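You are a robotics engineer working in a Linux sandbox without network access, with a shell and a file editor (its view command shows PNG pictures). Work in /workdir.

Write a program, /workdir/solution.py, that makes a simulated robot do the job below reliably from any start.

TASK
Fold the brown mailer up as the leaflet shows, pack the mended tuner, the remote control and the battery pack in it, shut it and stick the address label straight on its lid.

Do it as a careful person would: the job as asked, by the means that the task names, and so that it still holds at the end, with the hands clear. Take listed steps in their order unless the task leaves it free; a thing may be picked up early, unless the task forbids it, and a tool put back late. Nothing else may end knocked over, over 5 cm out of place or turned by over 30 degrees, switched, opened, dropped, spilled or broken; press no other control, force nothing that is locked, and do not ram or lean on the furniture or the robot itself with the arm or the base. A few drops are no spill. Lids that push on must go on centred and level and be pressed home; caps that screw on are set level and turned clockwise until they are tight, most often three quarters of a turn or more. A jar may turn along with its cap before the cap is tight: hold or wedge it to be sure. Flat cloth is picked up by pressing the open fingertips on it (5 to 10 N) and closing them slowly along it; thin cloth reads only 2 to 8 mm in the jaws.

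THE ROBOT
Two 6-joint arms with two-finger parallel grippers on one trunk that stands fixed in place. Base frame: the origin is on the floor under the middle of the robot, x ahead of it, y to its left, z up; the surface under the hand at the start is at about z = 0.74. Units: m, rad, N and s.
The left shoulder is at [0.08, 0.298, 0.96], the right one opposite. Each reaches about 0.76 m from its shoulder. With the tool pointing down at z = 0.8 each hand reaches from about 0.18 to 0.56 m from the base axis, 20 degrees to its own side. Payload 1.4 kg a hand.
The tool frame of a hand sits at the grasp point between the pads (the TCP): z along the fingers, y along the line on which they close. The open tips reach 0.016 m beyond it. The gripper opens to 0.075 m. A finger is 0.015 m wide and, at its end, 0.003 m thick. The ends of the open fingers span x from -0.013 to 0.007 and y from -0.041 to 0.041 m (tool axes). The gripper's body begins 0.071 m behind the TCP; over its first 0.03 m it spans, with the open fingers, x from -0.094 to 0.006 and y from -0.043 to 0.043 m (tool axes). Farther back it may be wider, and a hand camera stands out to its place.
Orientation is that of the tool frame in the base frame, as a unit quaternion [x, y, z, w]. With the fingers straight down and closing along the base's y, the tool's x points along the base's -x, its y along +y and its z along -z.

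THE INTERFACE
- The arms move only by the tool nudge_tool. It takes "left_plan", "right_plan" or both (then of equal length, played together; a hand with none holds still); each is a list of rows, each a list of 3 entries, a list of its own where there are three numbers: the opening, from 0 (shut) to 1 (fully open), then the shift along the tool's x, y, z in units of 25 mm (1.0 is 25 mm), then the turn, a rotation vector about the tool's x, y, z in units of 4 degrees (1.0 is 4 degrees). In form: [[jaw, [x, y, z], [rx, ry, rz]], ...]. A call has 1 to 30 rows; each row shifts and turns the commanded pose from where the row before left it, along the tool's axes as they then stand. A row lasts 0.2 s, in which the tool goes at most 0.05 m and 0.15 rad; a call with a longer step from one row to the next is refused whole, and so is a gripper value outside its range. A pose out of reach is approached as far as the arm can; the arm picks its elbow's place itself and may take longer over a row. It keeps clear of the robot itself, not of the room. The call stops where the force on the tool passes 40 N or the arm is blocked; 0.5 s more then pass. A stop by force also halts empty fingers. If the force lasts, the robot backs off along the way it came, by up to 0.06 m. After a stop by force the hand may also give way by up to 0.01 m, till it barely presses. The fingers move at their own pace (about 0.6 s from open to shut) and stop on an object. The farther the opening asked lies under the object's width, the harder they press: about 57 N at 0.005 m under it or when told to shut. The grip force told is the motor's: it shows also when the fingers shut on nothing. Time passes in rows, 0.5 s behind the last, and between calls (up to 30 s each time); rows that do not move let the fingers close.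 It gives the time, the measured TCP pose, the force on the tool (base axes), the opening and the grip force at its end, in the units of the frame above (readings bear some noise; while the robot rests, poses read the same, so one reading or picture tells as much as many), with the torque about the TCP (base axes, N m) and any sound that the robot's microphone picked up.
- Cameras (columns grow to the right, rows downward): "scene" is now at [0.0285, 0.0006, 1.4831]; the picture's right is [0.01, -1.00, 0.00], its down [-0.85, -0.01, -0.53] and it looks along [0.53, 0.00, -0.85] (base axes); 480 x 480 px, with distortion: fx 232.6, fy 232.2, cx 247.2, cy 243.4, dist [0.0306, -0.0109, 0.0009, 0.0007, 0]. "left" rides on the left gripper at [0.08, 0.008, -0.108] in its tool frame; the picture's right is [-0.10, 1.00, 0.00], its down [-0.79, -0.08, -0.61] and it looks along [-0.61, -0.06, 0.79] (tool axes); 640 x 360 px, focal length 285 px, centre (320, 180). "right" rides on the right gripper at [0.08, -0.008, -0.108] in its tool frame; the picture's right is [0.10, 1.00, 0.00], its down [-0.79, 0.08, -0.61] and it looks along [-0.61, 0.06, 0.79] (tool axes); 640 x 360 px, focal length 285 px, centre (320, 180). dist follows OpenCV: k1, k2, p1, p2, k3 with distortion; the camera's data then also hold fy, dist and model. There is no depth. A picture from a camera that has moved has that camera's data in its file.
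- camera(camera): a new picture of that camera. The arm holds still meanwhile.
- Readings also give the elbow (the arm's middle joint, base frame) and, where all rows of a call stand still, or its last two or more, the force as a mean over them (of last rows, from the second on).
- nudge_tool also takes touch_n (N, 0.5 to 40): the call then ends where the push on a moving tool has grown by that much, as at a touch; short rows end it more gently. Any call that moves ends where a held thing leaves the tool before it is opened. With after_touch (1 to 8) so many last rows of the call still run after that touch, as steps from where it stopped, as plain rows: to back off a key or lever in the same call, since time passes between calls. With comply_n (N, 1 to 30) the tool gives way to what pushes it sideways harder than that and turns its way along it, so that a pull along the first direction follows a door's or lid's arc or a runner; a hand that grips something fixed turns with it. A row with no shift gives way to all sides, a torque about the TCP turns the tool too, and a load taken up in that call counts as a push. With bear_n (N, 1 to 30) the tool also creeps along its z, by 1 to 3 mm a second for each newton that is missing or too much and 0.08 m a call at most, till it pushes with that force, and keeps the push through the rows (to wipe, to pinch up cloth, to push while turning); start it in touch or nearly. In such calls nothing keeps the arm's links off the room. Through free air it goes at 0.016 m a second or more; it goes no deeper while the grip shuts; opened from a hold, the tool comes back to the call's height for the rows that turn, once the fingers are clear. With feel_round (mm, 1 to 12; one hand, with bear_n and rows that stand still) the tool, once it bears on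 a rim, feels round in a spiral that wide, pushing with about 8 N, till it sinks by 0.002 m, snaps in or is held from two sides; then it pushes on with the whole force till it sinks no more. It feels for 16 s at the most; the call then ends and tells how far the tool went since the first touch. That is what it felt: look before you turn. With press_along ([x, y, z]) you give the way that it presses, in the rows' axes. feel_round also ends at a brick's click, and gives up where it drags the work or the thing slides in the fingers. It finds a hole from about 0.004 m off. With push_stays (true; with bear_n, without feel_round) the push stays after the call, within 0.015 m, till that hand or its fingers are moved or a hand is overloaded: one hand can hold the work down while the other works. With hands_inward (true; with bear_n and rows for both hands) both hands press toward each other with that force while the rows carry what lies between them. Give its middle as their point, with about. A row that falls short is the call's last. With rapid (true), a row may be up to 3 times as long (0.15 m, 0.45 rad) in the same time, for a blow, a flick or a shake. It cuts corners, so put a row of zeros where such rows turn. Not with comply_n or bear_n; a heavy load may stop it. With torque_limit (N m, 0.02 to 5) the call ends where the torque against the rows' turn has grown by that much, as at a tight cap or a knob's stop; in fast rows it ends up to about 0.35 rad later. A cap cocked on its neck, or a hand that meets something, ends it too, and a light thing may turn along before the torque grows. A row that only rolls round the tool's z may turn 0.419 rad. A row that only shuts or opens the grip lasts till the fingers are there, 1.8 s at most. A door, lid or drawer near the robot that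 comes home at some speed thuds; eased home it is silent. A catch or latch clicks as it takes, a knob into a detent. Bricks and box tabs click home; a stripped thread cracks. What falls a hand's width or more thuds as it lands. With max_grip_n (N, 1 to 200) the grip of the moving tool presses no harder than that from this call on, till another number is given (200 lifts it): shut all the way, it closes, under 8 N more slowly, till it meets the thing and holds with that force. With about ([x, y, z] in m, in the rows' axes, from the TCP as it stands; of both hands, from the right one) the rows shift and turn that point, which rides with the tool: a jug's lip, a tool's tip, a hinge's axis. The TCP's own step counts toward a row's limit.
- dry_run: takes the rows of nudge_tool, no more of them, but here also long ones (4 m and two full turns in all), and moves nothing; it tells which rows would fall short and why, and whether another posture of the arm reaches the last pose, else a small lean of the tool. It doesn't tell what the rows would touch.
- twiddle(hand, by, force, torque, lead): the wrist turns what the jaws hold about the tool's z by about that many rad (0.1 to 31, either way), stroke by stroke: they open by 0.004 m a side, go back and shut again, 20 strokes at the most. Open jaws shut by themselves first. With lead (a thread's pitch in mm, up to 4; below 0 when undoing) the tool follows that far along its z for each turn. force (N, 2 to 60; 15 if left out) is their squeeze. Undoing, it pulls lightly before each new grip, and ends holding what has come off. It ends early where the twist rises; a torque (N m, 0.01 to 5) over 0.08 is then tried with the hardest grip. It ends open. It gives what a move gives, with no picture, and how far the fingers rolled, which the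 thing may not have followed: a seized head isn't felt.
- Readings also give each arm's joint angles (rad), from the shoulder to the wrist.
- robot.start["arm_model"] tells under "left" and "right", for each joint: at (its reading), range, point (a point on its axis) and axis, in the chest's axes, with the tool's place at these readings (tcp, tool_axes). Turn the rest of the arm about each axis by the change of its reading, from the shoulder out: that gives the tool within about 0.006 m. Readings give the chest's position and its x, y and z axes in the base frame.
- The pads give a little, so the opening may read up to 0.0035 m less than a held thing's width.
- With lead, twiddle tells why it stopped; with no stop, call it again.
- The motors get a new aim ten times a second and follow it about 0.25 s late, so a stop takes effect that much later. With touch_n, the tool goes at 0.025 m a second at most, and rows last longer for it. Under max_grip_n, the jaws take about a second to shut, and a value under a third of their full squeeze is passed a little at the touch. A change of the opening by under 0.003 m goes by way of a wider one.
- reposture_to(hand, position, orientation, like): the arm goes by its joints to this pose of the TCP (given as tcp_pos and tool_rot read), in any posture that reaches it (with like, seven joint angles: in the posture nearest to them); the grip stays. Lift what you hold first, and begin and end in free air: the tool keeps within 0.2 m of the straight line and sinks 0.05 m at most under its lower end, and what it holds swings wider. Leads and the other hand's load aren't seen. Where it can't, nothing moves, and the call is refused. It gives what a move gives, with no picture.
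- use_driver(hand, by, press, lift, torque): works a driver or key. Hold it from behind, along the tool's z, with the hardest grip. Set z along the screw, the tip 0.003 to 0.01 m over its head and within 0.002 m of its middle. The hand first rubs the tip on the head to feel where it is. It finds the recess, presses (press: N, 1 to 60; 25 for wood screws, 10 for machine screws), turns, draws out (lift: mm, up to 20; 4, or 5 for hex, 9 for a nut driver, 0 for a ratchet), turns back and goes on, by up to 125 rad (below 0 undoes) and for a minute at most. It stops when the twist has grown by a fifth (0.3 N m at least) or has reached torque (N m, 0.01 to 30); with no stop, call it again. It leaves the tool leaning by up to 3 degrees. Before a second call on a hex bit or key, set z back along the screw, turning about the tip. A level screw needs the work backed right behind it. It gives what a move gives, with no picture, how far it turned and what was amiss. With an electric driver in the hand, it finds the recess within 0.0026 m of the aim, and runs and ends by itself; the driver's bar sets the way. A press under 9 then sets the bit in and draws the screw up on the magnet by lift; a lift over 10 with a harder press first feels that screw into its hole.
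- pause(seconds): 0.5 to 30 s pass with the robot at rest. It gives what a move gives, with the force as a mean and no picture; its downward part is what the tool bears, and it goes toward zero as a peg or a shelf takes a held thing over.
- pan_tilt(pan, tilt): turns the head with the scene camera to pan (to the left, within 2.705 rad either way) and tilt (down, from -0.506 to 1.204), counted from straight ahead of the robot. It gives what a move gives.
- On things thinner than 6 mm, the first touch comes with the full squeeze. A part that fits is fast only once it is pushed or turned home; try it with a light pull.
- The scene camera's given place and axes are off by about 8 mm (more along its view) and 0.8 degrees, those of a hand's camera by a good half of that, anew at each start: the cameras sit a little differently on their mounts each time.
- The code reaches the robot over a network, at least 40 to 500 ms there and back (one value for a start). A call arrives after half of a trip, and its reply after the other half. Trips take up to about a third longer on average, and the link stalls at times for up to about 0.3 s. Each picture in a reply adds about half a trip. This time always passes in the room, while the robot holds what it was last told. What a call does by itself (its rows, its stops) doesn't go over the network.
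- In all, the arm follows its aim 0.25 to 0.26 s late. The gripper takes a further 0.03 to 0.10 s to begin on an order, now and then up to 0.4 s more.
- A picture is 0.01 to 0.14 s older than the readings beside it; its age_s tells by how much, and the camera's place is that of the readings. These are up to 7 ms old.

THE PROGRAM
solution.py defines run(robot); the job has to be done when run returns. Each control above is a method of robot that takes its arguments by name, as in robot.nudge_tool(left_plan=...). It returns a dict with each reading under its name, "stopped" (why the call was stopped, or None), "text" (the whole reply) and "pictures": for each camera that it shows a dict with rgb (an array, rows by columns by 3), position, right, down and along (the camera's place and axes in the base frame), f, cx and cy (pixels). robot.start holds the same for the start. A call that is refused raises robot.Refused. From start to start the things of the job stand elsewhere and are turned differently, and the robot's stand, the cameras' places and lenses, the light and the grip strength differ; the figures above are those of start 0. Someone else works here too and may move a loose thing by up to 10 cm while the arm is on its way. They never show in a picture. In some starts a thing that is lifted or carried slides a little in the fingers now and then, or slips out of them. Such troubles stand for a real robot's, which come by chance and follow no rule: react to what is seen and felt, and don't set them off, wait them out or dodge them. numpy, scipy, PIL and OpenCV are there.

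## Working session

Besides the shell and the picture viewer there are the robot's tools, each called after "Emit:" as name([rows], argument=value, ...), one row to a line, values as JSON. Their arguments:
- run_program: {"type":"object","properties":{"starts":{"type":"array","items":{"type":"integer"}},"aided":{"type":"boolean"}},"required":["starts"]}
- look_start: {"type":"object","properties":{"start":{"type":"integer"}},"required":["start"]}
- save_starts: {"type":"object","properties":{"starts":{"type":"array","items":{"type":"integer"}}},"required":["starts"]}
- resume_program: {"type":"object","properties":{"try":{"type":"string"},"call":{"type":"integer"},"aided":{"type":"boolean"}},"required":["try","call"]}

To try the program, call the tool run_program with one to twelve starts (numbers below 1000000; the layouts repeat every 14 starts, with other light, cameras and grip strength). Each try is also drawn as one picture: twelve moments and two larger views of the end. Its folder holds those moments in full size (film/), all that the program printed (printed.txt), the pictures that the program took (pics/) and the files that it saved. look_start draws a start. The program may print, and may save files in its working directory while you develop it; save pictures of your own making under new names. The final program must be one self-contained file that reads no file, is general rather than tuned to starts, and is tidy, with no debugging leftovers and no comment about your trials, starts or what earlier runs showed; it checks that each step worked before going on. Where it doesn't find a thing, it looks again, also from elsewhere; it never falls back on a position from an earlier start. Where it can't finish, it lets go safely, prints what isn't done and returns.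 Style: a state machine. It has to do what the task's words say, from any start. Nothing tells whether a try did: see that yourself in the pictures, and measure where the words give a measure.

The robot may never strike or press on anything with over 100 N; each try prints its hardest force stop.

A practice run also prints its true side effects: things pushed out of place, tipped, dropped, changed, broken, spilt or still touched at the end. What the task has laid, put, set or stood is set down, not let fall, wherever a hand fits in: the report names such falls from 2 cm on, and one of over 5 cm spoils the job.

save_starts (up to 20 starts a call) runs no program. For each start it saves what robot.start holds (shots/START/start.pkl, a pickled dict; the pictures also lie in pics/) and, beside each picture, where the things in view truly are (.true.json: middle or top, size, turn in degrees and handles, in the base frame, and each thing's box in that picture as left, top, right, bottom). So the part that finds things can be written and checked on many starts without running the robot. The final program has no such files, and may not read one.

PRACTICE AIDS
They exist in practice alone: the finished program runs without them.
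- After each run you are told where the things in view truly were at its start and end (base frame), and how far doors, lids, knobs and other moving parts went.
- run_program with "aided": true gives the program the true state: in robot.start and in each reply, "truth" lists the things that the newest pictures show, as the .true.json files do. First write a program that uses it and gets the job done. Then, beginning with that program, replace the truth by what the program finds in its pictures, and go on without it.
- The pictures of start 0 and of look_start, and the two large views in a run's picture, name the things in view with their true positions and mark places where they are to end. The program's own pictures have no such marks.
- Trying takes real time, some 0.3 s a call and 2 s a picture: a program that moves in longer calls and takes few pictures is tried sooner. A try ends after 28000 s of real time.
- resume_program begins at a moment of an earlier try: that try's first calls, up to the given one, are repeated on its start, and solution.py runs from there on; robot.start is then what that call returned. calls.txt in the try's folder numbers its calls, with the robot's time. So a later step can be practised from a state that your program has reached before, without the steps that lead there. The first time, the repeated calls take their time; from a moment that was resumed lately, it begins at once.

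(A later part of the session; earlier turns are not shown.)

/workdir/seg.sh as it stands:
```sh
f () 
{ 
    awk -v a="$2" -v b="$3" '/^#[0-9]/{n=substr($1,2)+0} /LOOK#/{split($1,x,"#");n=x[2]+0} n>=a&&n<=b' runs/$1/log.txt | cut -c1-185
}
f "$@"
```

```bash
cd /workdir && cat src/i_goods.py
```

```text
# ---------------------------------------------------------------- making room and packing

Berth = namedtuple("Berth", "u v lean nudge")  # where a thing is let down, the hand's lean, and how far it is then slid along u
BERTHS = {TUNER: Berth(0.029, 0.025, -15, 0), BATTERY: Berth(0.029, -0.06, -15, 0), REMOTE: Berth(-0.031, 0, 9, 0.012)}
PITCHES = sorted(range(-30, 46, 5), key=lambda pitch: abs(pitch - 19))
BLANK_ZONES = (((-0.15, -0.175), (0.34, 0.175)), ((-0.078, -0.267), (0.078, 0.267)))
FOLDING_ZONE = ((-0.12, -0.3), (0.19, 0.275))
TRAY_ZONE = ((-0.12, -0.3), (0.26, 0.21))
HANDY_PLACE = Frame([0.48, 0.33, TABLE], 0)  # for the left hand
PACKING_SPACE = ((-0.058, -0.088), (0.07, 0.088))  # what the lid's flaps leave free


def in_zone(frame, zone, points):
    local = frame.into(points)[..., :2]
    return ((local > zone[0]) & (local < zone[1])).all(-1)


def footprint(thing, frame, ends=0.0, sides=0.0):
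    """Points all over a thing's base, with margins."""
    return frame.out(np.mgrid[-1:1:7j, -1:1:5j, 0:1].reshape(3, -1).T * [thing.length / 2 + ends, thing.width / 2 + sides, 0])


def gripped_width(thing, turn):
    return thing.length if turn % 180 else thing.width


def round_thing(thing, frame, turn, pitch):
    """The open fingers on both sides of a thing."""
    return Pose(frame.o + (0.004 + 0.006 * abs(sind(pitch))) * Z, ori(frame.yaw + turn, pitch), min(JAW_MAX, gripped_width(thing, turn) + 0.026))


def before(pose):
    """The pose from which the hand's camera sees what the fingers are about to take."""
    return pose.but(pose.R @ vec(0.01, 0, -0.07) + 0.015 * Z, JAW_MAX)


def at_berth(thing, box, pitch):
    u, v, lean, _ = BERTHS[thing]
    z = CARD + 0.004 + 0.006 * sind(pitch) + thing.width / 2 * abs(sind(lean))
    return Pose(box.out([u, v, z]), box.R @ rot(Y, lean) @ ori(-90, pitch))


class Goods(Sides):
    def __init__(self, robot):
        super().__init__(robot)
        self.goods = dict.fromkeys(BERTHS)  # where each one lies that is not yet packed
        self.carried, self.trail = None, []  # what the left hand has taken, and the poses by which it has come since

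    def map_table(self, view):
        """Keeps the places on the table's level where there is no room: all but wood, card and the goods."""
        points = grid_round(Frame([0.5, 0, TABLE], 0), 0.65, 0.005)
        taken = view.warp(points, colour_layers(view)["solid"]) >= 0
        for thing, frame in self.goods.items():
            taken &= outside_by(frame, thing, points) > 0.02
        self.taken = points[ndimage.binary_opening(taken, iterations=2)]

    def choose_places(self):
        """The mailer is folded as far to the right as the things there allow."""
        x, y, _ = self.taken.T
        side = np.clip(y[(x > 0.3) & (x < 0.52) & (y < self.box.o[1])].max(initial=-1) + 0.285, -0.05, 0.12)
        depth = x[(x > 0.5) & (np.abs(y - side) < 0.1)].min(initial=1) - 0.345
        self.flat_place = Frame([min(np.clip(self.box.o[0], 0.33, 0.36), max(depth, 0.3)), side, TABLE], 0)
        self.fold_place = Frame([0.448, side, TABLE], 25 * side - 1)
        self.wall_place, self.side_place = Frame([0.44, side, TABLE], -13), Frame([0.44, side, TABLE], -4)
        self.second_place = Frame([0.435, min(side + 0.08, 0.17), TABLE], 0)
        self.closing_place = Frame([0.425, max(side - 0.05, 0), TABLE], 60 * max(side - 0.05, 0))
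        packing, labelling = vec(0.42, max(side - 0.07, -0.05), TABLE), vec(0.45, max(side - 0.12, -0.06), TABLE)
        self.packing_place = Frame(packing, self.left.bearing(packing) + 83)
        self.labelling_place = Frame(labelling, self.right.bearing(labelling) - 10)

    def seek(self, thing, arm, level, view=None):
        """A thing's frame as the head sees it or, failing that, as a hand sees it from several places."""
        frame, match = find_thing(view or self.look(), thing, Frame([0.5, arm.side * 0.2, level], 0), 0.42)
        for x, y in (frame.o[:2], (0.33, 0), (0.62, 0), (0.45, arm.side * 0.45)):
            if match > thing.sure:
                break
            clear = arm.side * self.box.o[1] + 0.33 - 0.4 * max(0, x - 0.44)
            spot = vec(np.clip(x, 0.25, 0.75), arm.side * np.clip(arm.side * y, clear, 0.45), level)
            self.move({arm: self.viewpoint(arm, spot, 0, -15, 0, 0.3)}, speed=0.18)
            frame, match = find_thing(self.look(arm), thing, Frame(spot, 0), 0.25)
        require(match > thing.sure, f"the {thing.name} is not to be seen")
        return frame

    # -- planning

    def grasps(self, thing, frame, turns=(0, 180), pitches=PITCHES):
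        """The turns and pitches with which the left hand reaches a thing."""
        for pitch in pitches:
            for turn in turns:
                pose = round_thing(thing, frame, turn, pitch)
                facing = abs(wrap(frame.yaw + turn - self.left.bearing(frame.o))) < 100
                if facing and gripped_width(thing, turn) < 0.06 and self.left.reaches(pose) and self.left.reaches(pose.but(0.06 * Z)):
                    yield turn, pitch

    def packing_pitches(self, thing, box):
        """For each pitch with which a thing may be taken, the one with which it is laid into the mailer."""
        poses = {pitch: at_berth(thing, box, pitch) for pitch in PITCHES if 10 <= pitch <= 35}
        possible = [pitch for pitch, pose in poses.items() if self.left.reaches(pose) and self.left.reaches(pose.but(0.09 * Z))]
        nearest = {pitch: min(possible, key=lambda other: abs(other - pitch), default=25) for pitch in PITCHES}
        return {pitch: other for pitch, other in nearest.items() if thing.length * abs(sind(other - pitch)) < 0.012}

    def free_spots(self, thing, zones):
        """Frames on the table where a thing can wait and be taken again, the handiest first."""
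        room = KDTree(np.vstack([self.taken] + [footprint(other, frame) for other, frame in self.goods.items() if other is not thing]))
        spots = []
        for point in grid_round(HANDY_PLACE, 0.22, 0.01).reshape(-1, 3):
            if room.query(point)[0] < 0.025 or any(in_zone(*zone, point) for zone in zones):
                continue
            for turn in (0, -20, 20, -45, 45):
                frame = Frame(point, self.left.bearing(point) + turn)
                gap = room.query(footprint(thing, frame, 0.0, 0.01))[0].min()
                if gap > 0.01 and not any(in_zone(*zone, footprint(thing, frame, 0.002, 0.002)).any() for zone in zones):
                    spots.append((abs(point[0] - 0.5) + 0.002 * abs(turn) - 6 * min(gap, 0.03), frame))
        return [frame for _, frame in sorted(spots, key=lambda spot: spot[0])]

    def plan_parking(self, thing, grasps, zones):
        """One of the grasps of a thing, a spot outside some zones where it can be taken for packing, and the pose that sets it down there; or None."""
        pitches = list(self.packing_pitches(thing, self.packing_place))
        spots = self.free_spots(thing, zones)
        for handy in (True, False):
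            for spot in spots[:40] + spots[40::1 + len(spots) // 80]:
                grasp = next((grasp for turn, pitch in grasps for grasp in self.grasps(thing, spot, (turn, turn + 180), [pitch])), None)
                if grasp and (not handy or any(self.grasps(thing, spot, pitches=pitches))):
                    return next(one for one in grasps if one[1] == grasp[1] and (one[0] - grasp[0]) % 180 == 0), spot, round_thing(thing, spot, *grasp)
        return None

    # -- handling

    def pick_up(self, thing, turn, pitch):
        """Takes a thing if it still lies where it was seen; tells whether it did."""
        left, expected = self.left, self.goods[thing]
        self.move({left: before(round_thing(thing, expected, turn, pitch))}, speed=0.18)
        frame, match = find_thing(self.look(left), thing, expected, 0.12)
        if match > thing.sure and np.linalg.norm(frame.o - expected.o) < 0.025 and abs(frame.yaw - expected.yaw) < 15:
            pose, width = round_thing(thing, frame, turn, pitch), gripped_width(thing, turn)
            self.move({left: pose.but(0.035 * Z)}, {left: pose.but(0.02 * Z)}, speed=0.08)
            self.move({left: pose}, speed=0.025)
            self.grip([left], 0.0)
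            if holds(left, (width - 0.007, width + 0.005)):
                self.carried, self.trail = thing, [pose]
                self.carry(pose.but(0.06 * Z), speed=0.1)
                return True
            self.grip([left], pose.jaw)
            self.let_up(left, 0.06)
        self.seek_again(thing)
        return False

    def seek_again(self, thing):
        self.move({self.left: self.parked(self.left)}, speed=0.2)
        self.goods[thing] = self.seek(thing, self.left, TABLE)

    def carry(self, *poses, speed=0.15):
        self.move(*[{self.left: pose.but(jaw=0.0)} for pose in poses], speed=speed)
        self.trail += poses
        require(self.left.width > 0.01, f"the {self.carried.name} slipped from the fingers")

    def set_down(self, pose, above, nudge=(0, 0, 0)):
        left = self.left
        self.carry(above)
        self.carry(pose.toward(above, 0.15), speed=0.08)
        self.move(*[{left: pose.but(by, 0.0)} for by in (0.007 * Z, 0.007 * Z + nudge, nudge)], speed=0.025)
        self.grip([left], left.width + 0.007)
        self.carried = None
        self.move({left: above.but(nudge, left.goal.jaw)}, speed=0.1)

    def take_back(self):
        """The left hand goes back the way it came, and lays down what it may still hold."""
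        first, above, *rest = self.trail
        try:
            self.carry(*rest[::-1], above, speed=0.1)
            self.set_down(first, above)
        finally:
            self.carried = None

    def shove(self, pose, by, height=0.06):
        """The shut fingers press on a thing and drag it along."""
        left = self.left
        self.move({left: pose.but(height * Z)}, speed=0.18)
        self.hold_down(left, pose, 3)
        self.move({left: pose.but(by, push=unit(by) - 3 * Z)}, speed=0.05)
        self.let_up(left, height)

    def draw_near(self, thing):
        """A thing that lies where the hand cannot take it is dragged by its near end."""
        left, frame = self.left, self.goods[thing]
        by = 0.12 * unit(HANDY_PLACE.o - frame.o)
        end = max(footprint(thing, frame, -0.015, -thing.width / 2), key=by.dot) + thing.height * Z
        pose = next(filter(left.reaches, [Pose(end, ori(left.bearing(end) - 10, pitch, 90)) for pitch in (*PITCHES, 50, 55, 60)]), None)
        require(pose, f"the {thing.name} is out of reach")
        self.shove(pose, by)
        self.seek_again(thing)

    def move_aside(self, thing, zones):
        """Tries to lay a thing down outside some zones; tells whether there was a way to try."""
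        grasps = list(self.grasps(thing, self.goods[thing], (0, 180, 90, 270)))
        plan = grasps and self.plan_parking(thing, grasps, zones)
        if plan:
            grasp, spot, pose = plan
            if self.pick_up(thing, *grasp):
                self.set_down(pose, pose.but(0.06 * Z))
                self.goods[thing] = spot
        return bool(plan)

    def make_room(self):
        """Goods that lie where the blank is slid or the hands work low are moved aside."""
        zones = [(self.box.toward(self.flat_place, share), zone) for share in np.linspace(0, 1, 5) for zone in BLANK_ZONES]
        zones.append((Frame(self.fold_place.o, 0), FOLDING_ZONE))
        for thing in (REMOTE, TUNER, BATTERY):
            if any(in_zone(*zone, footprint(thing, self.goods[thing])).any() for zone in zones) and self.move_aside(thing, zones):
                return "make_room"
        return "square_blank"

    def carry_tray(self, goal):
        """The right hand slides the open mailer to a frame by its side wall."""
        right = self.right
        for _ in range(3):
            if self.lies_at(goal, 0.015, 5):
                return
            self.take_wall(right)
            self.move(self.by_wall(right, up=0.002))
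            self.slide([right], goal)
            self.catch_up([right])
            self.leave_wall(right)
            self.locate(within=0.2)
        require(self.lies_at(goal, 0.025, 8), "the mailer could not be slid into place")

    def leave_tray(self):
        self.move({self.right: self.at((-0.04, -0.22, 0.13), ori(0, 38), 0.04)}, {self.right: self.parked(self.right)}, speed=0.2)

    def turn_tray(self):
        """The mailer is turned so that the left hand reaches in beside the upright lid."""
        self.move({self.left: self.at((-0.04, 0.22, 0.13), ori(0, 38), 0.04)}, {self.left: self.parked(self.left)}, speed=0.2)
        self.carry_tray(self.packing_place)
        self.leave_tray()
        return "pack"

    def way_in(self):
        """Poses by which the left hand gets round the lid's wing."""
        return [self.at((0.1, 0.31, 0.1), ori(-60, 5), JAW_MAX), self.at((-0.01, 0.25, 0.125), ori(-80, 5), JAW_MAX)]

    def pack(self):
        left = self.left
        self.move({left: self.parked(left)}, speed=0.2)
        thing = next(iter(self.goods), None)
        if thing is None:
            return "bend_lid_wings"
        self.goods[thing] = self.seek(thing, left, TABLE)
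        pitches = self.packing_pitches(thing, self.box)
        grasp = next(self.grasps(thing, self.goods[thing], pitches=list(pitches)), None)
        if grasp is None:
            if not self.move_aside(thing, [(self.box, TRAY_ZONE)]):
                self.draw_near(thing)
        elif self.pick_up(thing, *grasp):
            self.carry(*self.way_in())
            self.locate()
            berth, pose, along = BERTHS[thing], at_berth(thing, self.box, pitches[grasp[1]]), self.box.R[:, 0]
            self.set_down(pose, pose.but(0.105 * Z - 0.5 * berth.u * along), berth.nudge * along)
            self.goods[thing] = Frame(pose.p, self.box.yaw - 90)
            return "check_inside"
        return "pack"

    def find_inside(self, thing):
        """A thing's frame on the mailer's floor as the left hand sees it, or None."""
        left = self.left
        self.move({left: self.viewpoint(left, self.box.out((-0.01, -0.06, 0)), -7, -15, 0, 0.3)})
        view = self.look(left)
        frame, match = find_thing(view, thing, Frame(self.box.out(CARD * Z), self.box.yaw - 90), 0.08)
        shown = view.warp(footprint(thing, frame, -0.005, -0.005)[None] + thing.height * Z, colour_layers(view)[thing.colour]).mean()
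        return frame if match > thing.sure - 0.5 and shown > 0.1 else None

    def reach_in(self):
        """What has slipped from the fingers may lie in the mailer."""
        self.move(*[{self.left: pose} for pose in self.way_in()], speed=0.2)
        return "check_inside"

    def check_inside(self):
        """A thing that lies in the mailer is packed, once it has been dragged out of the flaps' way."""
        thing = next(iter(self.goods))
        frame = self.find_inside(thing)
        if frame or in_zone(self.box, PACKING_SPACE, self.goods[thing].o):
            del self.goods[thing]
        for _ in range(2):
            if not frame or in_zone(self.box, PACKING_SPACE, footprint(thing, frame)).all():
                break
            outline, top = [self.box.into(footprint(thing, frame, inset, inset))[:, :2] for inset in (0, -0.013)]
            ways = np.clip(outline, *PACKING_SPACE) - outline
            worst = np.linalg.norm(ways, axis=1).argmax()
            u, v = np.clip(top[worst], (-0.045, -0.065), (0.04, 0.07))
            self.shove(self.at((u, v, CARD + thing.height), rot(Y, -350 * u) @ ori(-90, 20 - 150 * v)),
                       self.box.R @ vec(*ways[worst] + 0.008 * unit(ways[worst]), 0), 0.09)
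            frame = self.find_inside(thing)
        if not self.goods:
            self.close_up()
        self.move(*[{self.left: pose} for pose in self.way_in()[::-1]], speed=0.2)
        return "pack"

    def close_up(self):
        """The shut fingers go down behind the front wall and push the goods back, which leaves room for the tuck flap."""
        def finger(u, z):
            return {self.left: self.at((u, 0, z), rot(Y, 12) @ ori(-90, 22))}

        self.move(finger(-0.033, 0.1), speed=0.15)
        self.move(finger(-0.05, 0.032), speed=0.08)
        self.move(finger(-0.055, 0.013), finger(-0.038, 0.013), speed=0.025)
        self.move(finger(-0.045, 0.03), finger(-0.03, 0.11), speed=0.1)
```

```bash
cd /workdir && cat src/g_walls.py && bash seg.sh 108_start76 100 180
```

```text
# ---------------------------------------------------------------- the back and front walls

ONE_CARD = (0.0014, 0.0045)  # what the jaws read on one layer of card
SET_WALL = 54  # a wall that rests steeper than this has been bent far over
WALL_SWING = ((15, 32, -22), (30, 28, -15), (50, 22, -5), (70, 10, 14), (86, 0, 30))  # back wall, wing and slant of the fingers


def holds(arm, widths):
    return widths[0] < arm.width < widths[1]


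class Walls(Bench):
    wall_is_set = False

    def side_is_up(self, arm):
        return self.folds["outer", arm.side] > 20

    def by_wing(self, arm, back, lid, wing, slant, jaw=0.0, push=(0, 0, 0), out=0.0, u=0.192):
        """A pinch on the hand's own wing of the lid, the fingers slanting toward the wall."""
        s, out = arm.side, out - 0.014
        pose = self.on(("wing", s), {"back": back, "lid": lid, ("wing", s): wing},
                       (u + out * sind(slant), s * (0.135 + out * cosd(slant)), CARD / 2), ori(-s * (90 + slant), 90, -s * 90), jaw)
        return pose.but(push=self.box.R @ vec(*push))

    def at_wing_edge(self, tilt, deg, along=0.0, down=0.0, beyond=0.0, above=0.0):
        """The left hand's outer finger against the edge of its wing, bent by deg, pushing along the card."""
        ray, normal = vec(0, cosd(deg), sind(deg)), vec(0, -sind(deg), cosd(deg))
        push = crease_moment(deg, 0.114) / 0.065 * normal * (along > 0) - along * ray - down * Z
        return {self.left: self.at(vec(0.208, 0.092, 0.002 + above) + (0.065 + beyond) * ray, rot(X, -tilt) @ ori(0, 18), JAW_MAX, push, 1)}

    def on_flat_lid(self):
        return self.at((0.195, -0.025, 0.005), ori(45, 33))

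    def square_blank(self):
        self.drag(self.flat_place, 0.05, 0.11, 0.004)
        return "bend_wing"

    def bend_wing(self):
        """The right hand holds the lid down. The left one lifts the wing's edge by friction, till a fingertip fits under it."""
        left, right = self.both
        edge = self.at_wing_edge
        self.move({right: self.on_flat_lid().but(0.05 * Z), **edge(10, 0, beyond=0.01, above=0.06)}, speed=0.2)
        self.locate(LEFT_WING)
        self.hold_down(right, self.on_flat_lid(), 14)
        for force in (8, 9, 7, 8, 10, 6) * 2:
            if self.folds[LEFT_WING] > 4:
                break
            self.move(edge(10, 0, beyond=0.008, above=0.025), edge(10, 0, beyond=0.006, above=0.01))
            self.move(edge(10, 0, beyond=0.006), speed=0.02)
            self.move(*[edge(10, 0, along, down) for along, down in ((1, 0), (1, 7), (2, 0), (2, 7), (force - 1, 5), (force, 2))], speed=0.04)
            self.move(edge(10, 15, force), edge(8, 34, force))
            slipped = (left.goal.p - left.now.p) @ self.box.R[:, 1] > 0.015
            self.move(edge(10, 16, 3.0), edge(10, 16, beyond=0.012))
            if slipped:
                self.locate(LEFT_WING)
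            else:
                self.folds[LEFT_WING] = 6
        require(self.folds[LEFT_WING] > 4, "the wing's edge could not be lifted from the table")
        if self.folds[LEFT_WING] < 17:
            self.move(edge(22, 0, beyond=0.005, above=0.012))
            self.move(edge(22, 0, beyond=0.002), speed=0.02)
            self.move(edge(22, 0, 2, beyond=-0.002), edge(22, 12, 4, beyond=-0.003, above=-0.008), speed=0.04, rest=0)
            self.move(edge(20, 35, 3, above=-0.012), edge(15, 62, 1, above=-0.02), speed=0.07)
            self.move(edge(15, 30, beyond=0.015))
            self.folds[LEFT_WING] = 27
        return "take_wing"

    def take_wing(self):
        left, right = self.both
        self.move({left: self.by_wing(left, 0, 0, 35, -25, 0.04, out=0.05)}, speed=0.2)
        self.locate(LEFT_WING)
        require(self.folds[LEFT_WING] > 15, "the wing does not stay bent")
        bent = max(35, self.folds[LEFT_WING])
        self.move({left: self.by_wing(left, 0, 0, bent, -25, 0.04, out=0.045).but(-0.015 * Z)})
        self.move({left: self.by_wing(left, 0, 0, bent, -25, 0.03, out=0.02).but(-0.003 * Z)},
                  {left: self.by_wing(left, 0, 0, bent, -25, 0.012).but(0.002 * Z)}, speed=0.05)
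        self.move({left: self.by_wing(left, 0, 0, 35, -25)}, speed=0.03, rest=6, max_grip_n=25)
        require(holds(left, ONE_CARD), "the wing is not between the fingers")
        self.folds[LEFT_WING] = 33
        self.let_up(right)
        return "raise_back_wall"

    def retake_wing(self):
        """A hand takes its wing where the half-raised back wall holds it in the air."""
        self.wall_is_set = self.folds["back"] > SET_WALL
        arm = self.right if self.wall_is_set and self.box.yaw < self.fold_place.yaw else self.left

        def round_wing(jaw, out=0.0):
            back, lid = self.folds["back"], self.folds["lid"]
            slant = np.interp(back + lid, *np.transpose(WALL_SWING)[::2])
            return {arm: self.by_wing(arm, back, lid, max(self.folds["wing", arm.side], 44 - 0.8 * (back + lid), -5), slant, jaw, out=out)}

        if not self.wall_is_set:
            self.drag(Frame(self.flat_place.o + 0.02 * X, 0), 0.0, 0.11, 0.004)
        self.move({arm: self.at((0.02, arm.side * 0.24, 0.17), ori(-arm.side * 70, 45), 0.06)}, round_wing(0.06, 0.06), speed=0.15)
        self.locate("back", "lid")
        self.move(round_wing(0.06, 0.05), round_wing(0.05 if self.wall_is_set else 0.03), speed=0.06)
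        self.grip([arm], 0.0, 60 if self.wall_is_set else 25, rest=6)
        require(holds(arm, ONE_CARD), "the wing is not between the fingers")
        if not self.wall_is_set:
            return "raise_back_wall"
        if arm is self.right:
            return "raise_front_wall"
        self.slide([arm], self.fold_place)
        return "set_back_wall"

    def raise_back_wall(self):
        """The left hand swings lid and wall up by the wing while the right one holds the floor."""
        left, right = self.both

        def on_floor():
            return self.at((-0.015, 0.04, 0.005), ori(55, 32))

        self.move({right: on_floor().but(0.03 * Z)}, speed=0.2)
        self.hold_down(right, on_floor(), 14)
        self.move(*[{left: self.by_wing(left, back, min(10, back / 3), wing, slant, push=1.8 * vec(-sind(back), 0, cosd(back)))}
                    for back, wing, slant in WALL_SWING if back > self.folds["back"]], speed=0.06, max_grip_n=12)
        self.move({left: self.by_wing(left, 84, 3, 0, 30, push=(-1.5, 0, -4))}, max_grip_n=60, rest=3)
        require(holds(left, ONE_CARD), "the wing slipped from the fingers")
        self.folds.update({"back": 82, "lid": 5, LEFT_WING: 2})
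        self.let_up(right)
        return "set_back_wall"

    def set_back_wall(self):
        """Held by both wings the wall is bent far over, to stay up, and the lid a little back, out of the sides' way."""
        left, right = self.both

        def wings(back, lid, push=(0, 0, 0)):
            return {left: self.by_wing(left, back, lid, min(lid, 0), 30, push=push), right: self.by_wing(right, back, lid, 0, max(24, 0.29 * (back + lid)), push=push)}

        def open_at(out):
            return {right: self.by_wing(right, self.folds["back"], self.folds["lid"], 0, 28, 0.06, out=out)}

        self.move({right: self.at((-0.03, -0.1, 0.1), ori(55, 35, 30), 0.06)}, open_at(0.06), speed=0.15)
        self.locate("back")
        self.move(open_at(0.05), open_at(0), speed=0.08)
        self.grip([right], 0.0, 60, rest=5)
        require(all(holds(arm, ONE_CARD) for arm in self.both), "a wing is not between the fingers")
        self.move(wings(80, 0))
        if not self.wall_is_set:
            self.box = Frame([0.405, *self.fold_place.o[1:]], self.fold_place.yaw)
            self.move(wings(80, 0), speed=0.06)
            self.folds["back"] = 72
            self.locate("back")
            self.move(wings(85, 3, (-1.5, 0, -5)), wings(100, 8, (-2, 0, -5)), wings(118, 6, (-1.5, 0, -3.5)), wings(136, 7, (-1, 0, -2.8)), speed=0.06, rest=4)
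            self.move(wings(130, -26, (-1, 0, -4)), speed=0.05, rest=3)
            self.move(wings(110, -10, (-1, 0, -2)), wings(88, -6), speed=0.06)
        self.box = self.fold_place
        self.move(wings(88, -6, (0.4, 0, 0)), speed=0.06)
        self.move({left: self.by_wing(left, 86, -7, 0, 30, 0.06)}, rest=4, max_grip_n=200)
        self.move({left: self.by_wing(left, 88, -7, 0, 25, 0.06, out=0.052)}, {left: self.at((-0.03, 0.17, 0.15), ori(-75, 40), JAW_MAX)}, speed=0.15)
        self.folds.update({"back": 84, "lid": -7, LEFT_WING: -3})
        return "raise_front_wall"

    def raise_front_wall(self):
        """The right hand lifts its side of the mailer by the wing, so that the left one can take the front wall and turn it up."""
        left, right = self.both

        def lifted(deg, down=0.0):
            pivot, turn = self.box.out((0, 0.16, 0)), rot(self.box.R[:, 0], -deg)
            return {right: Pose(pivot + turn @ (level.p - pivot), turn @ level.R, 0.0, -down * Z)}

        def under(u, z, tilt, jaw=JAW_MAX):
            return {left: self.at((u, 0.03, z), rot(Y, -tilt) @ ori(-90, 38), jaw, finger=-1)}

        def wall_at(deg, jaw=0.0, down=0.0, radius=0.044):
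            v, pitch = (0.07, 15) if self.side_is_up(left) else (0.04, 38)
            return {left: self.at((-0.064 - radius * cosd(deg), v, 0.002 + radius * sind(deg)), rot(Y, deg - 90) @ ori(-90, pitch), jaw, -down * Z)}

        self.box = self.wall_place
        level = self.by_wing(right, 80, -2, 0, 23)
        for _ in range(3):
            self.move(lifted(6), lifted(0), speed=0.06)
            self.move(under(-0.16, 0.11, 15), speed=0.2)
            self.locate("front", "back")
            if self.folds["front"] > 28:
                self.move(wall_at(max(40, self.folds["front"]), 0.05, radius=0.09), {**lifted(0, 3), **wall_at(48, 0.03)}, speed=0.06)
            else:
                self.move(lifted(22), speed=0.06)
                self.move(under(-0.165, 0.055, 18), under(-0.158, 0.022, 26), speed=0.08)
                self.move(under(-0.135, 0.013, 38), under(-0.116, 0.011, 45, 0.065), under(-0.109, 0.016, 46, 0.032), speed=0.05)
                self.move({**lifted(10), **under(-0.102, 0.028, 46, 0.014)}, {**lifted(0, 3), **wall_at(46)}, speed=0.04, max_grip_n=40)
            self.move(wall_at(48), rest=4, max_grip_n=40)
            if holds(left, (ONE_CARD[0], 0.01)):
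                break
            self.move({**lifted(0), **under(-0.17, 0.05, 30, 0.04)})
        require(holds(left, (ONE_CARD[0], 0.01)), "the front wall is not between the fingers")
        self.move(wall_at(60, down=2), wall_at(75, down=3), wall_at(92, down=4), speed=0.06, max_grip_n=200)
        require(holds(left, (ONE_CARD[0], 0.01)), "the front wall slipped from the fingers")
        self.move({right: self.by_wing(right, 78, -3, 0, 23, 0.07)}, rest=3)
        self.move({right: self.by_wing(right, 80, -3, 10, 23, 0.07, out=0.055)}, {right: self.at((0.01, -0.19, 0.13), ori(70, 48, 20), 0.06)}, speed=0.15)
        self.folds.update({"front": 86, "back": 71})
        self.locate("front", "back")
        require(self.folds["back"] > SET_WALL, "the back wall does not stay up")
        self.slide_home(left, self.fold_place)
        self.bear_on(left, 8)
        return "hold_right_ears"
#100 bend_wing+4: (335,103)y1  | le(0,0,-1)F(-6,1,0) re(4,3,7)F(-4,-3,2)
   LOOK#104 bend_wing+5 q0.39 0.5s mv(1,2,0) err(3,3,-0.5) lw=1/0
#105 hold_down+1: (335,103)y1  | re(-2,-5,-7)F(-1,-1,2)
#106 hold_down+2: (335,103)y1  | re(2,-1,5)F(1,1,5)
#107 hold_down+3: (335,103)y1  | re(0,-3,1)F(-5,-5,18)
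#108 bend_wing+10: (335,103)y1  | le(-4,2,-5)F(0,0,3)
#109 bend_wing+11: (335,103)y1  | le(-2,1,0)F(-2,2,4)
#110 bend_wing+12: (336,103)y1  | le(-2,-10,1)F(-1,7,-1)
#111 bend_wing+13: (336,103)y1 lw=27 | le(-2,-6,-7)F(-1,7,-1)
#112 bend_wing+15: (336,103)y1 lw=8 | le(-4,1,-4)F(6,-1,-1)
#113 bend_wing+22: (336,103)y1  | le(-2,3,-3)F(0,0,2)
#114 bend_wing+23: (336,103)y1  | le(-2,1,0)F(2,2,5)
#115 bend_wing+24: (336,103)y1 lw=10 | le(-2,-7,1)F(-1,2,-2)
#116 bend_wing+25: (336,103)y1 lw=43 | le(-1,8,-1)F(-1,4,-3)
#117 bend_wing+26: (336,103)y1 lw=17 | le(-3,5,-4)F(4,0,-1)
## take_wing call 117 t 197 15:51:23
#118 take_wing+2: (336,103)y1  | le(-3,1,-5)F(0,0,2)
   LOOK#122 take_wing+3 q0.42 0.5s mv(-2,-2,-0) err(-0,1,-0.8) lw=18/17
#123 take_wing+6: (336,103)y1  | le(-5,-1,-4)F(1,2,1)
#124 take_wing+7: (340,111)y-3 lw=12 | le(-1,19,-4)F(-8,6,4)w12.4
#125 take_wing+9: (342,113)y-4 lw=14 | le(4,20,-4)F(-7,5,4)
take_wing: the wing is not between the fingers
## FAILED take_wing
## release call 129 t 208 15:51:43
#132 release+9: (343,113)y-4  | le(1,3,0)F(1,0,-1)
#133 release+11: (343,113)y-4  | le(0,1,-3)F(1,-1,-3)
#134 release+12: (343,113)y-4  | le(-2,0,-3)F(3,1,2)
#135 release+9: (341,115)y-4  | re(5,0,2)F(0,1,0)
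#136 release+11: (341,115)y-4  | re(0,1,1)F(-1,0,-2)
#138 release+12: (341,115)y-4  | re(-1,2,0)F(2,0,2)
## assess call 138 t 234 15:52:07
   LOOK#142 assess+5 q0.40 0.4s mv(6,15,-4) err(1,4,0.1) T=6
   LOOK#142 assess+5 q0.40 0.3s mv(6,15,-4) err(1,4,0.1) T=6
   LOOK#142 assess+5 q0.40 0.3s mv(6,15,-4) err(1,4,0.1) T=6
#143 assess+7: (341,115)y-4  | le(-2,0,-3)F(0,-1,1) re(-1,-1,-2)F(-3,-2,-1)
   LOOK#147 assess+8 q0.37 1.2s mv(-0,-1,-0) err(0,3,0.1) F=-4 B=-3 Lid=6 lo=-2/-0 lt=-1/0 ro=-0/0 rt=7/0
   LOOK#147 assess+8 q0.37 1.1s mv(-0,-1,-0) err(0,3,0.1) F=-4 B=-3 Lid=6 lo=-2/-0 lt=-1/0 ro=-0/0 rt=7/0
   LOOK#147 assess+8 q0.37 1.2s mv(-0,-1,-0) err(0,3,0.1) F=-4 B=-3 Lid=6 lo=-2/-0 lt=-1/0 ro=-0/0 rt=7/0
   LOOK#150 assess+9 q0.38 1.7s mv(0,0,0) err(0,3,0.1) F=-4 B=-3 Lid=6 T=1 lfe=-0/0 lbe=-3 lo=-2/-0 lt=-2/0 li=2/-0 lw=18 rfe=-3/0 rbe=-2/0 ro=-0/0 rt=8/0 ri=0/0 rw=-2
#151 park+1: (341,115)y-4  | le(0,0,-1)F(-3,-1,-3) re(0,-1,-2)F(-3,2,-3)
## make_room call 151 t 254 15:52:32
## square_blank call 151 t 254 15:52:32
#152 drag+12: (341,115)y-4  | le(1,0,0)F(-3,1,1) re(-1,2,-4)F(-3,-2,0)
   LOOK#156 drag+13 q0.36 0.5s mv(2,-2,-0) err(3,1,0.1) Lid=2 T=10
#157 drag+14: (341,115)y-4  | le(-5,1,-3)F(0,1,3) re(-2,-3,-5)F(0,0,1)
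#158 drag+15: (341,115)y-4  | le(-4,0,2)F(0,1,10) re(0,-2,2)F(1,0,9)
#159 drag+16: (337,112)y-3  | le(3,2,1)F(5,2,3) re(0,-1,1)F(2,4,3)
#160 drag+18: (337,112)y-3  | le(2,0,1)F(0,1,-2) re(1,0,3)F(-1,-1,-2)
   LOOK#164 drag+20 q0.39 0.4s mv(5,5,-3) err(3,1,0.3) 
## bend_wing call 164 t 269 15:52:53
#165 bend_wing+4: (337,112)y-3  | le(-2,-1,-2)F(-7,0,-1) re(3,4,6)F(1,0,2)
   LOOK#169 bend_wing+5 q0.41 0.5s mv(-1,2,-0) err(2,4,0.2) lw=22/13
#170 hold_down+1: (337,112)y-3  | re(-1,-4,-6)F(2,0,1)
#171 hold_down+2: (337,112)y-3  | re(2,-1,5)F(-1,-2,6)
#172 hold_down+3: (337,112)y-3  | re(0,-4,2)F(-3,-3,17)
## take_wing call 172 t 281 15:53:05
#173 take_wing+2: (337,112)y-3  | le(-3,2,-6)F(1,0,1)
   LOOK#177 take_wing+3 q0.40 0.5s mv(-0,-3,0) err(2,0,0.3) lw=14/13
take_wing: the wing does not stay bent
## FAILED take_wing
## release call 180 t 285 15:53:16
```

```bash
cd /workdir && cat src/z_machine.py pic.py sv.py lk.py; ls runs | tail -30
```

```text
# ---------------------------------------------------------------- the state machine
# Each state is a method that gives the name of the next one. A state that fails leads to release and assess,
# which go back to the state that fits what is seen.

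MOST_VISITS, MOST_FAILURES, MOST_FAILURES_IN_ALL = 20, 5, 14
CARRYING_PANELS = ("front", "back", "lid", *[(name, s) for name in ("outer", "top") for s in (1, -1)])


class Job(Label):
    surveyed = False

    def step(self, state):
        self.visits[state] += 1
        try:
            require(self.visits[state] <= MOST_VISITS, "it gets no further")
            return getattr(self, state)()
        except (Failed, ValueError, self.robot.Refused) as trouble:
            print(f"{state}: {trouble}")
        self.failures[state] += 1
        if state == "give_up":
            return "done"
        return "release" if self.failures[state] < MOST_FAILURES and sum(self.failures.values()) < MOST_FAILURES_IN_ALL else "give_up"

    def survey(self):
        first_view = self.find_blank()
        self.measure_arms()
        view = self.measure_head(first_view)
        self.goods = {thing: self.seek(thing, self.left, TABLE, view) for thing in BERTHS}
        self.map_table(view)
        self.choose_places()
        self.surveyed = True
        return "make_room"

    def release(self):
        """The hands ease off, let go of all but the label, back away and park; one that holds the mailer goes last."""
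        self.rest_here(self.both)
        if self.carried:
            with suppress(Failed):
                self.take_back()
        for arm in sorted(self.both, key=lambda arm: holds(arm, (ONE_CARD[0], THREE_CARDS[1]))):
            if np.linalg.norm(arm.goal.p - self.parked(arm).p) > 0.05:
                jaw = 0.0 if self.peeled_from and arm is self.right else min(arm.width + 0.025, JAW_MAX)
                self.move({arm: arm.goal.but(jaw=jaw)}, rest=4, lead=0, max_grip_n=200)
                back = arm.goal.but(0.005 * Z - 0.08 * arm.goal.R[:, 2])
                self.move({arm: back}, {arm: back.but(np.clip(TABLE + 0.18 - back.p[2], 0.01, 0.07) * Z)}, speed=0.06)
                self.move(*[{arm: pose} for pose in arm.by_joints(self.parked(arm).but(jaw=jaw))])
        return "check_feeder" if self.peeled_from else "assess" if self.surveyed else "survey"

    def assess(self):
        """All cameras look how far the mailer is folded, now that its panels are free to spring back."""
        sprung = {panel: min(deg, 75 if panel in WINGS or "ear" in panel[0] else 45) for panel, deg in self.folds.items()}
        guesses = [dict(self.folds), sprung, {**sprung, "back": min(self.folds["back"], 70)}]
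        with suppress(Failed):
            self.match_mailer({}, guesses)
        turn = 60 - 12 * ((self.visits["assess"] - 1) % 3)
        self.move({arm: Pose(self.box.o + (-0.04, arm.side * 0.27, 0.17), ori(-arm.side * turn, 25), JAW_MAX) for arm in self.both}, speed=0.2)
        self.match_mailer(dict.fromkeys(CARRYING_PANELS, 50), guesses)
        self.match_mailer({panel: 8 if panel in CARRYING_PANELS else 20 if panel in WINGS and self.goods else 70 for panel in HINGED}, [self.folds])
        self.park()
        return self.folding_state() if self.rolling_hand else self.closing_state()

    def folding_state(self):
        arm, folds = self.rolling_hand, self.folds
        if folds["outer", arm.side] > 80 and folds["top", arm.side] + folds["inner", arm.side] > 150:
            return "finish_side" if self.clicks >= (2 if self.failures["latch_side"] < 2 else 1) else "retake_side"
        if arm is self.right:
            return "change_sides"
        return "retake_wing" if folds["back"] + folds["lid"] > 12 else "make_room"

    def closing_state(self):
        if self.goods:
            return "reach_in" if self.lies_at(self.packing_place, 0.025, 8) else "turn_tray"
        if "lid" in self.fast:
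            return "turn_parcel"
        if self.folds["lid"] < 54:
            return "bend_lid_wings"
        return "return_to_lid" if folded("tuck", self.folds, 0.329 * X)[0] > -0.075 else "lift_lid"

    def give_up(self):
        self.release()
        return "done"

    def left_undone(self):
        if self.rolling_hand:
            yield "the mailer is not folded up"
        for thing in self.goods:
            yield f"the {thing.name} is not packed"
        if "lid" not in self.fast:
            yield "the lid is not shut"
        if not self.label_is_straight:
            yield "the address label is not stuck straight on the lid"


def run(robot):
    job, state = Job(robot), "survey"
    while state != "done":
        state = job.step(state)
    undone = list(job.left_undone())
    print("Not done: " + "; ".join(undone) if undone else "The mailer is folded, packed, shut and labelled.")
"""pictures of a run with the program's state: pics(run) -> (call,name,view,job,truth)"""
from lib import *
import glob
def pics(run,want=lambda c,n:True):
    calls=[int(l.split()[0]) for l in open(f'runs/{run}/calls.txt') if l.split()[-1]=='camera']
    P=[f for f in glob.glob(f'runs/{run}/pics/*.png') if not os.path.basename(f).startswith('000')]
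    P.sort(key=lambda f:int(os.path.basename(f).split('_')[0]))
    f=open(f'runs/{run}/cks.pkl','rb'); S=[]
    while f.peek(1): S.append(pickle.load(f))
    for c,p in zip(calls,P):
        name=os.path.basename(p)[:-4].split('_')[1]
        if not want(c,name): continue
        d=json.load(open(p[:-3]+'json')); d['rgb']=cv2.imread(p)[...,::-1].copy()
        j,tr,_=thaw([b for n,b in S if n<=c][-1])
        j.still=True; j.robot=type('R',(),{'camera':staticmethod(lambda camera:{'pictures':{camera:d}})})
        yield c,name,j.look(j.arms.get(name)),j,tr
"""offline survey: sv.py RUNDIR... ; prints per view how many pieces fit"""
from lib import *
import lib,glob
def survey_data(run):
    calls=[int(l.split()[0]) for l in open(f'runs/{run}/calls.txt') if l.split()[-1]=='camera']
    pics=sorted(f for f in glob.glob(f'runs/{run}/pics/*.png') if not os.path.basename(f).startswith('000'))
    pics.sort(key=lambda f:int(os.path.basename(f).split('_')[0]))
    f=open(f'runs/{run}/cks.pkl','rb'); S=[]
    while f.peek(1):
        n,b=pickle.load(f); S.append((n,b))
        if n>70: break
    out=[]
    for c,p in list(zip(calls,pics))[:16]:
        d=json.load(open(p[:-3]+'json')); d['rgb']=cv2.imread(p)[...,::-1].copy()
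        j=thaw([b for n,b in S if n<=c][-1])[0]
        out.append((os.path.basename(p)[:-4].split('_')[1],d,j))
    return out
def views_of(run):
    D=survey_data(run); k=[i for i,d in enumerate(D) if d[0]=='left'][0]
    j=D[k][2]; V={}
    for name,d,jj in D[k:k+12]:
        a=j.arms[name]; V.setdefault(a,[]).append((d,jj.arms[name]))
    return j,V
def hv(arm,d,a):
    arm.q,arm.way,arm.width=a.q,a.way,a.width
    return HandView(d,arm)
if __name__=='__main__':
  for run in sys.argv[1:]:
    run=os.path.basename(run)
    j,V=views_of(run); t0=time.process_time()
    if os.environ.get('TILT'):
        rng=np.random.default_rng(int(os.environ['TILT'])+int(run.split('start')[1])); lib.ERROR_GUESS[3:6]=np.radians(rng.uniform(-5,5,3))
    views={arm:[hv(arm,d,a) for d,a in V[arm]] for arm in j.both}
    try: read=[v for arm in j.both for v in read_hand_views(views[arm],j.box)]
    except Failed as e: print(run,e); continue
    j.box=fit_arms(read,j.box,{arm:find_fingertips(views[arm]) for arm in j.both})
    print(run,len(read),sum(len(v.seen[0]) for v in read),min(len(v.seen[0]) for v in read),'%.1f'%max(np.median(np.abs(line_misses(v,j.box,v.seen))) for v in read),*[np.degrees(a.offset[3:]).round(1) for a in j.both],f'{time.process_time()-t0:.0f}s')
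"""lk.py RUN:call:lrs ... : plain pictures of looks"""
from tv import *
ims=[]
for a in sys.argv[1:]:
    r,c,w=a.split(':')
    for n,tag,b in looks(r):
        if n==int(c):
            j,views,loose,tr=load(b);c=views[2].project(j.box.out((0.02,0,0.05))).astype(int)
            for k in w: ims.append(np.clip(255*({'l':views[0].rgb[::-1,::-1],'r':views[1].rgb[::-1,::-1],'s':cv2.resize(views[2].rgb[c[1]-45:c[1]+45,c[0]-80:c[0]+80],None,fx=4,fy=4,interpolation=cv2.INTER_CUBIC)}[k]/255.)**0.7,0,255).astype(np.uint8))
            break
save(grid(ims,2))
105_start63
105_start64
105_start65
105_start66
105_start68
105_start69
106_start57
106_start64
106_start68
106_start70
106_start71
106_start72
106_start73
106_start74
106_start75
106_start76
106_start77
106_start81
108_start57
108_start64
108_start75
108_start76
108_start77
108_start79
108_start80
108_start83
108_start84
108_start86
108_start87
108_start88
```

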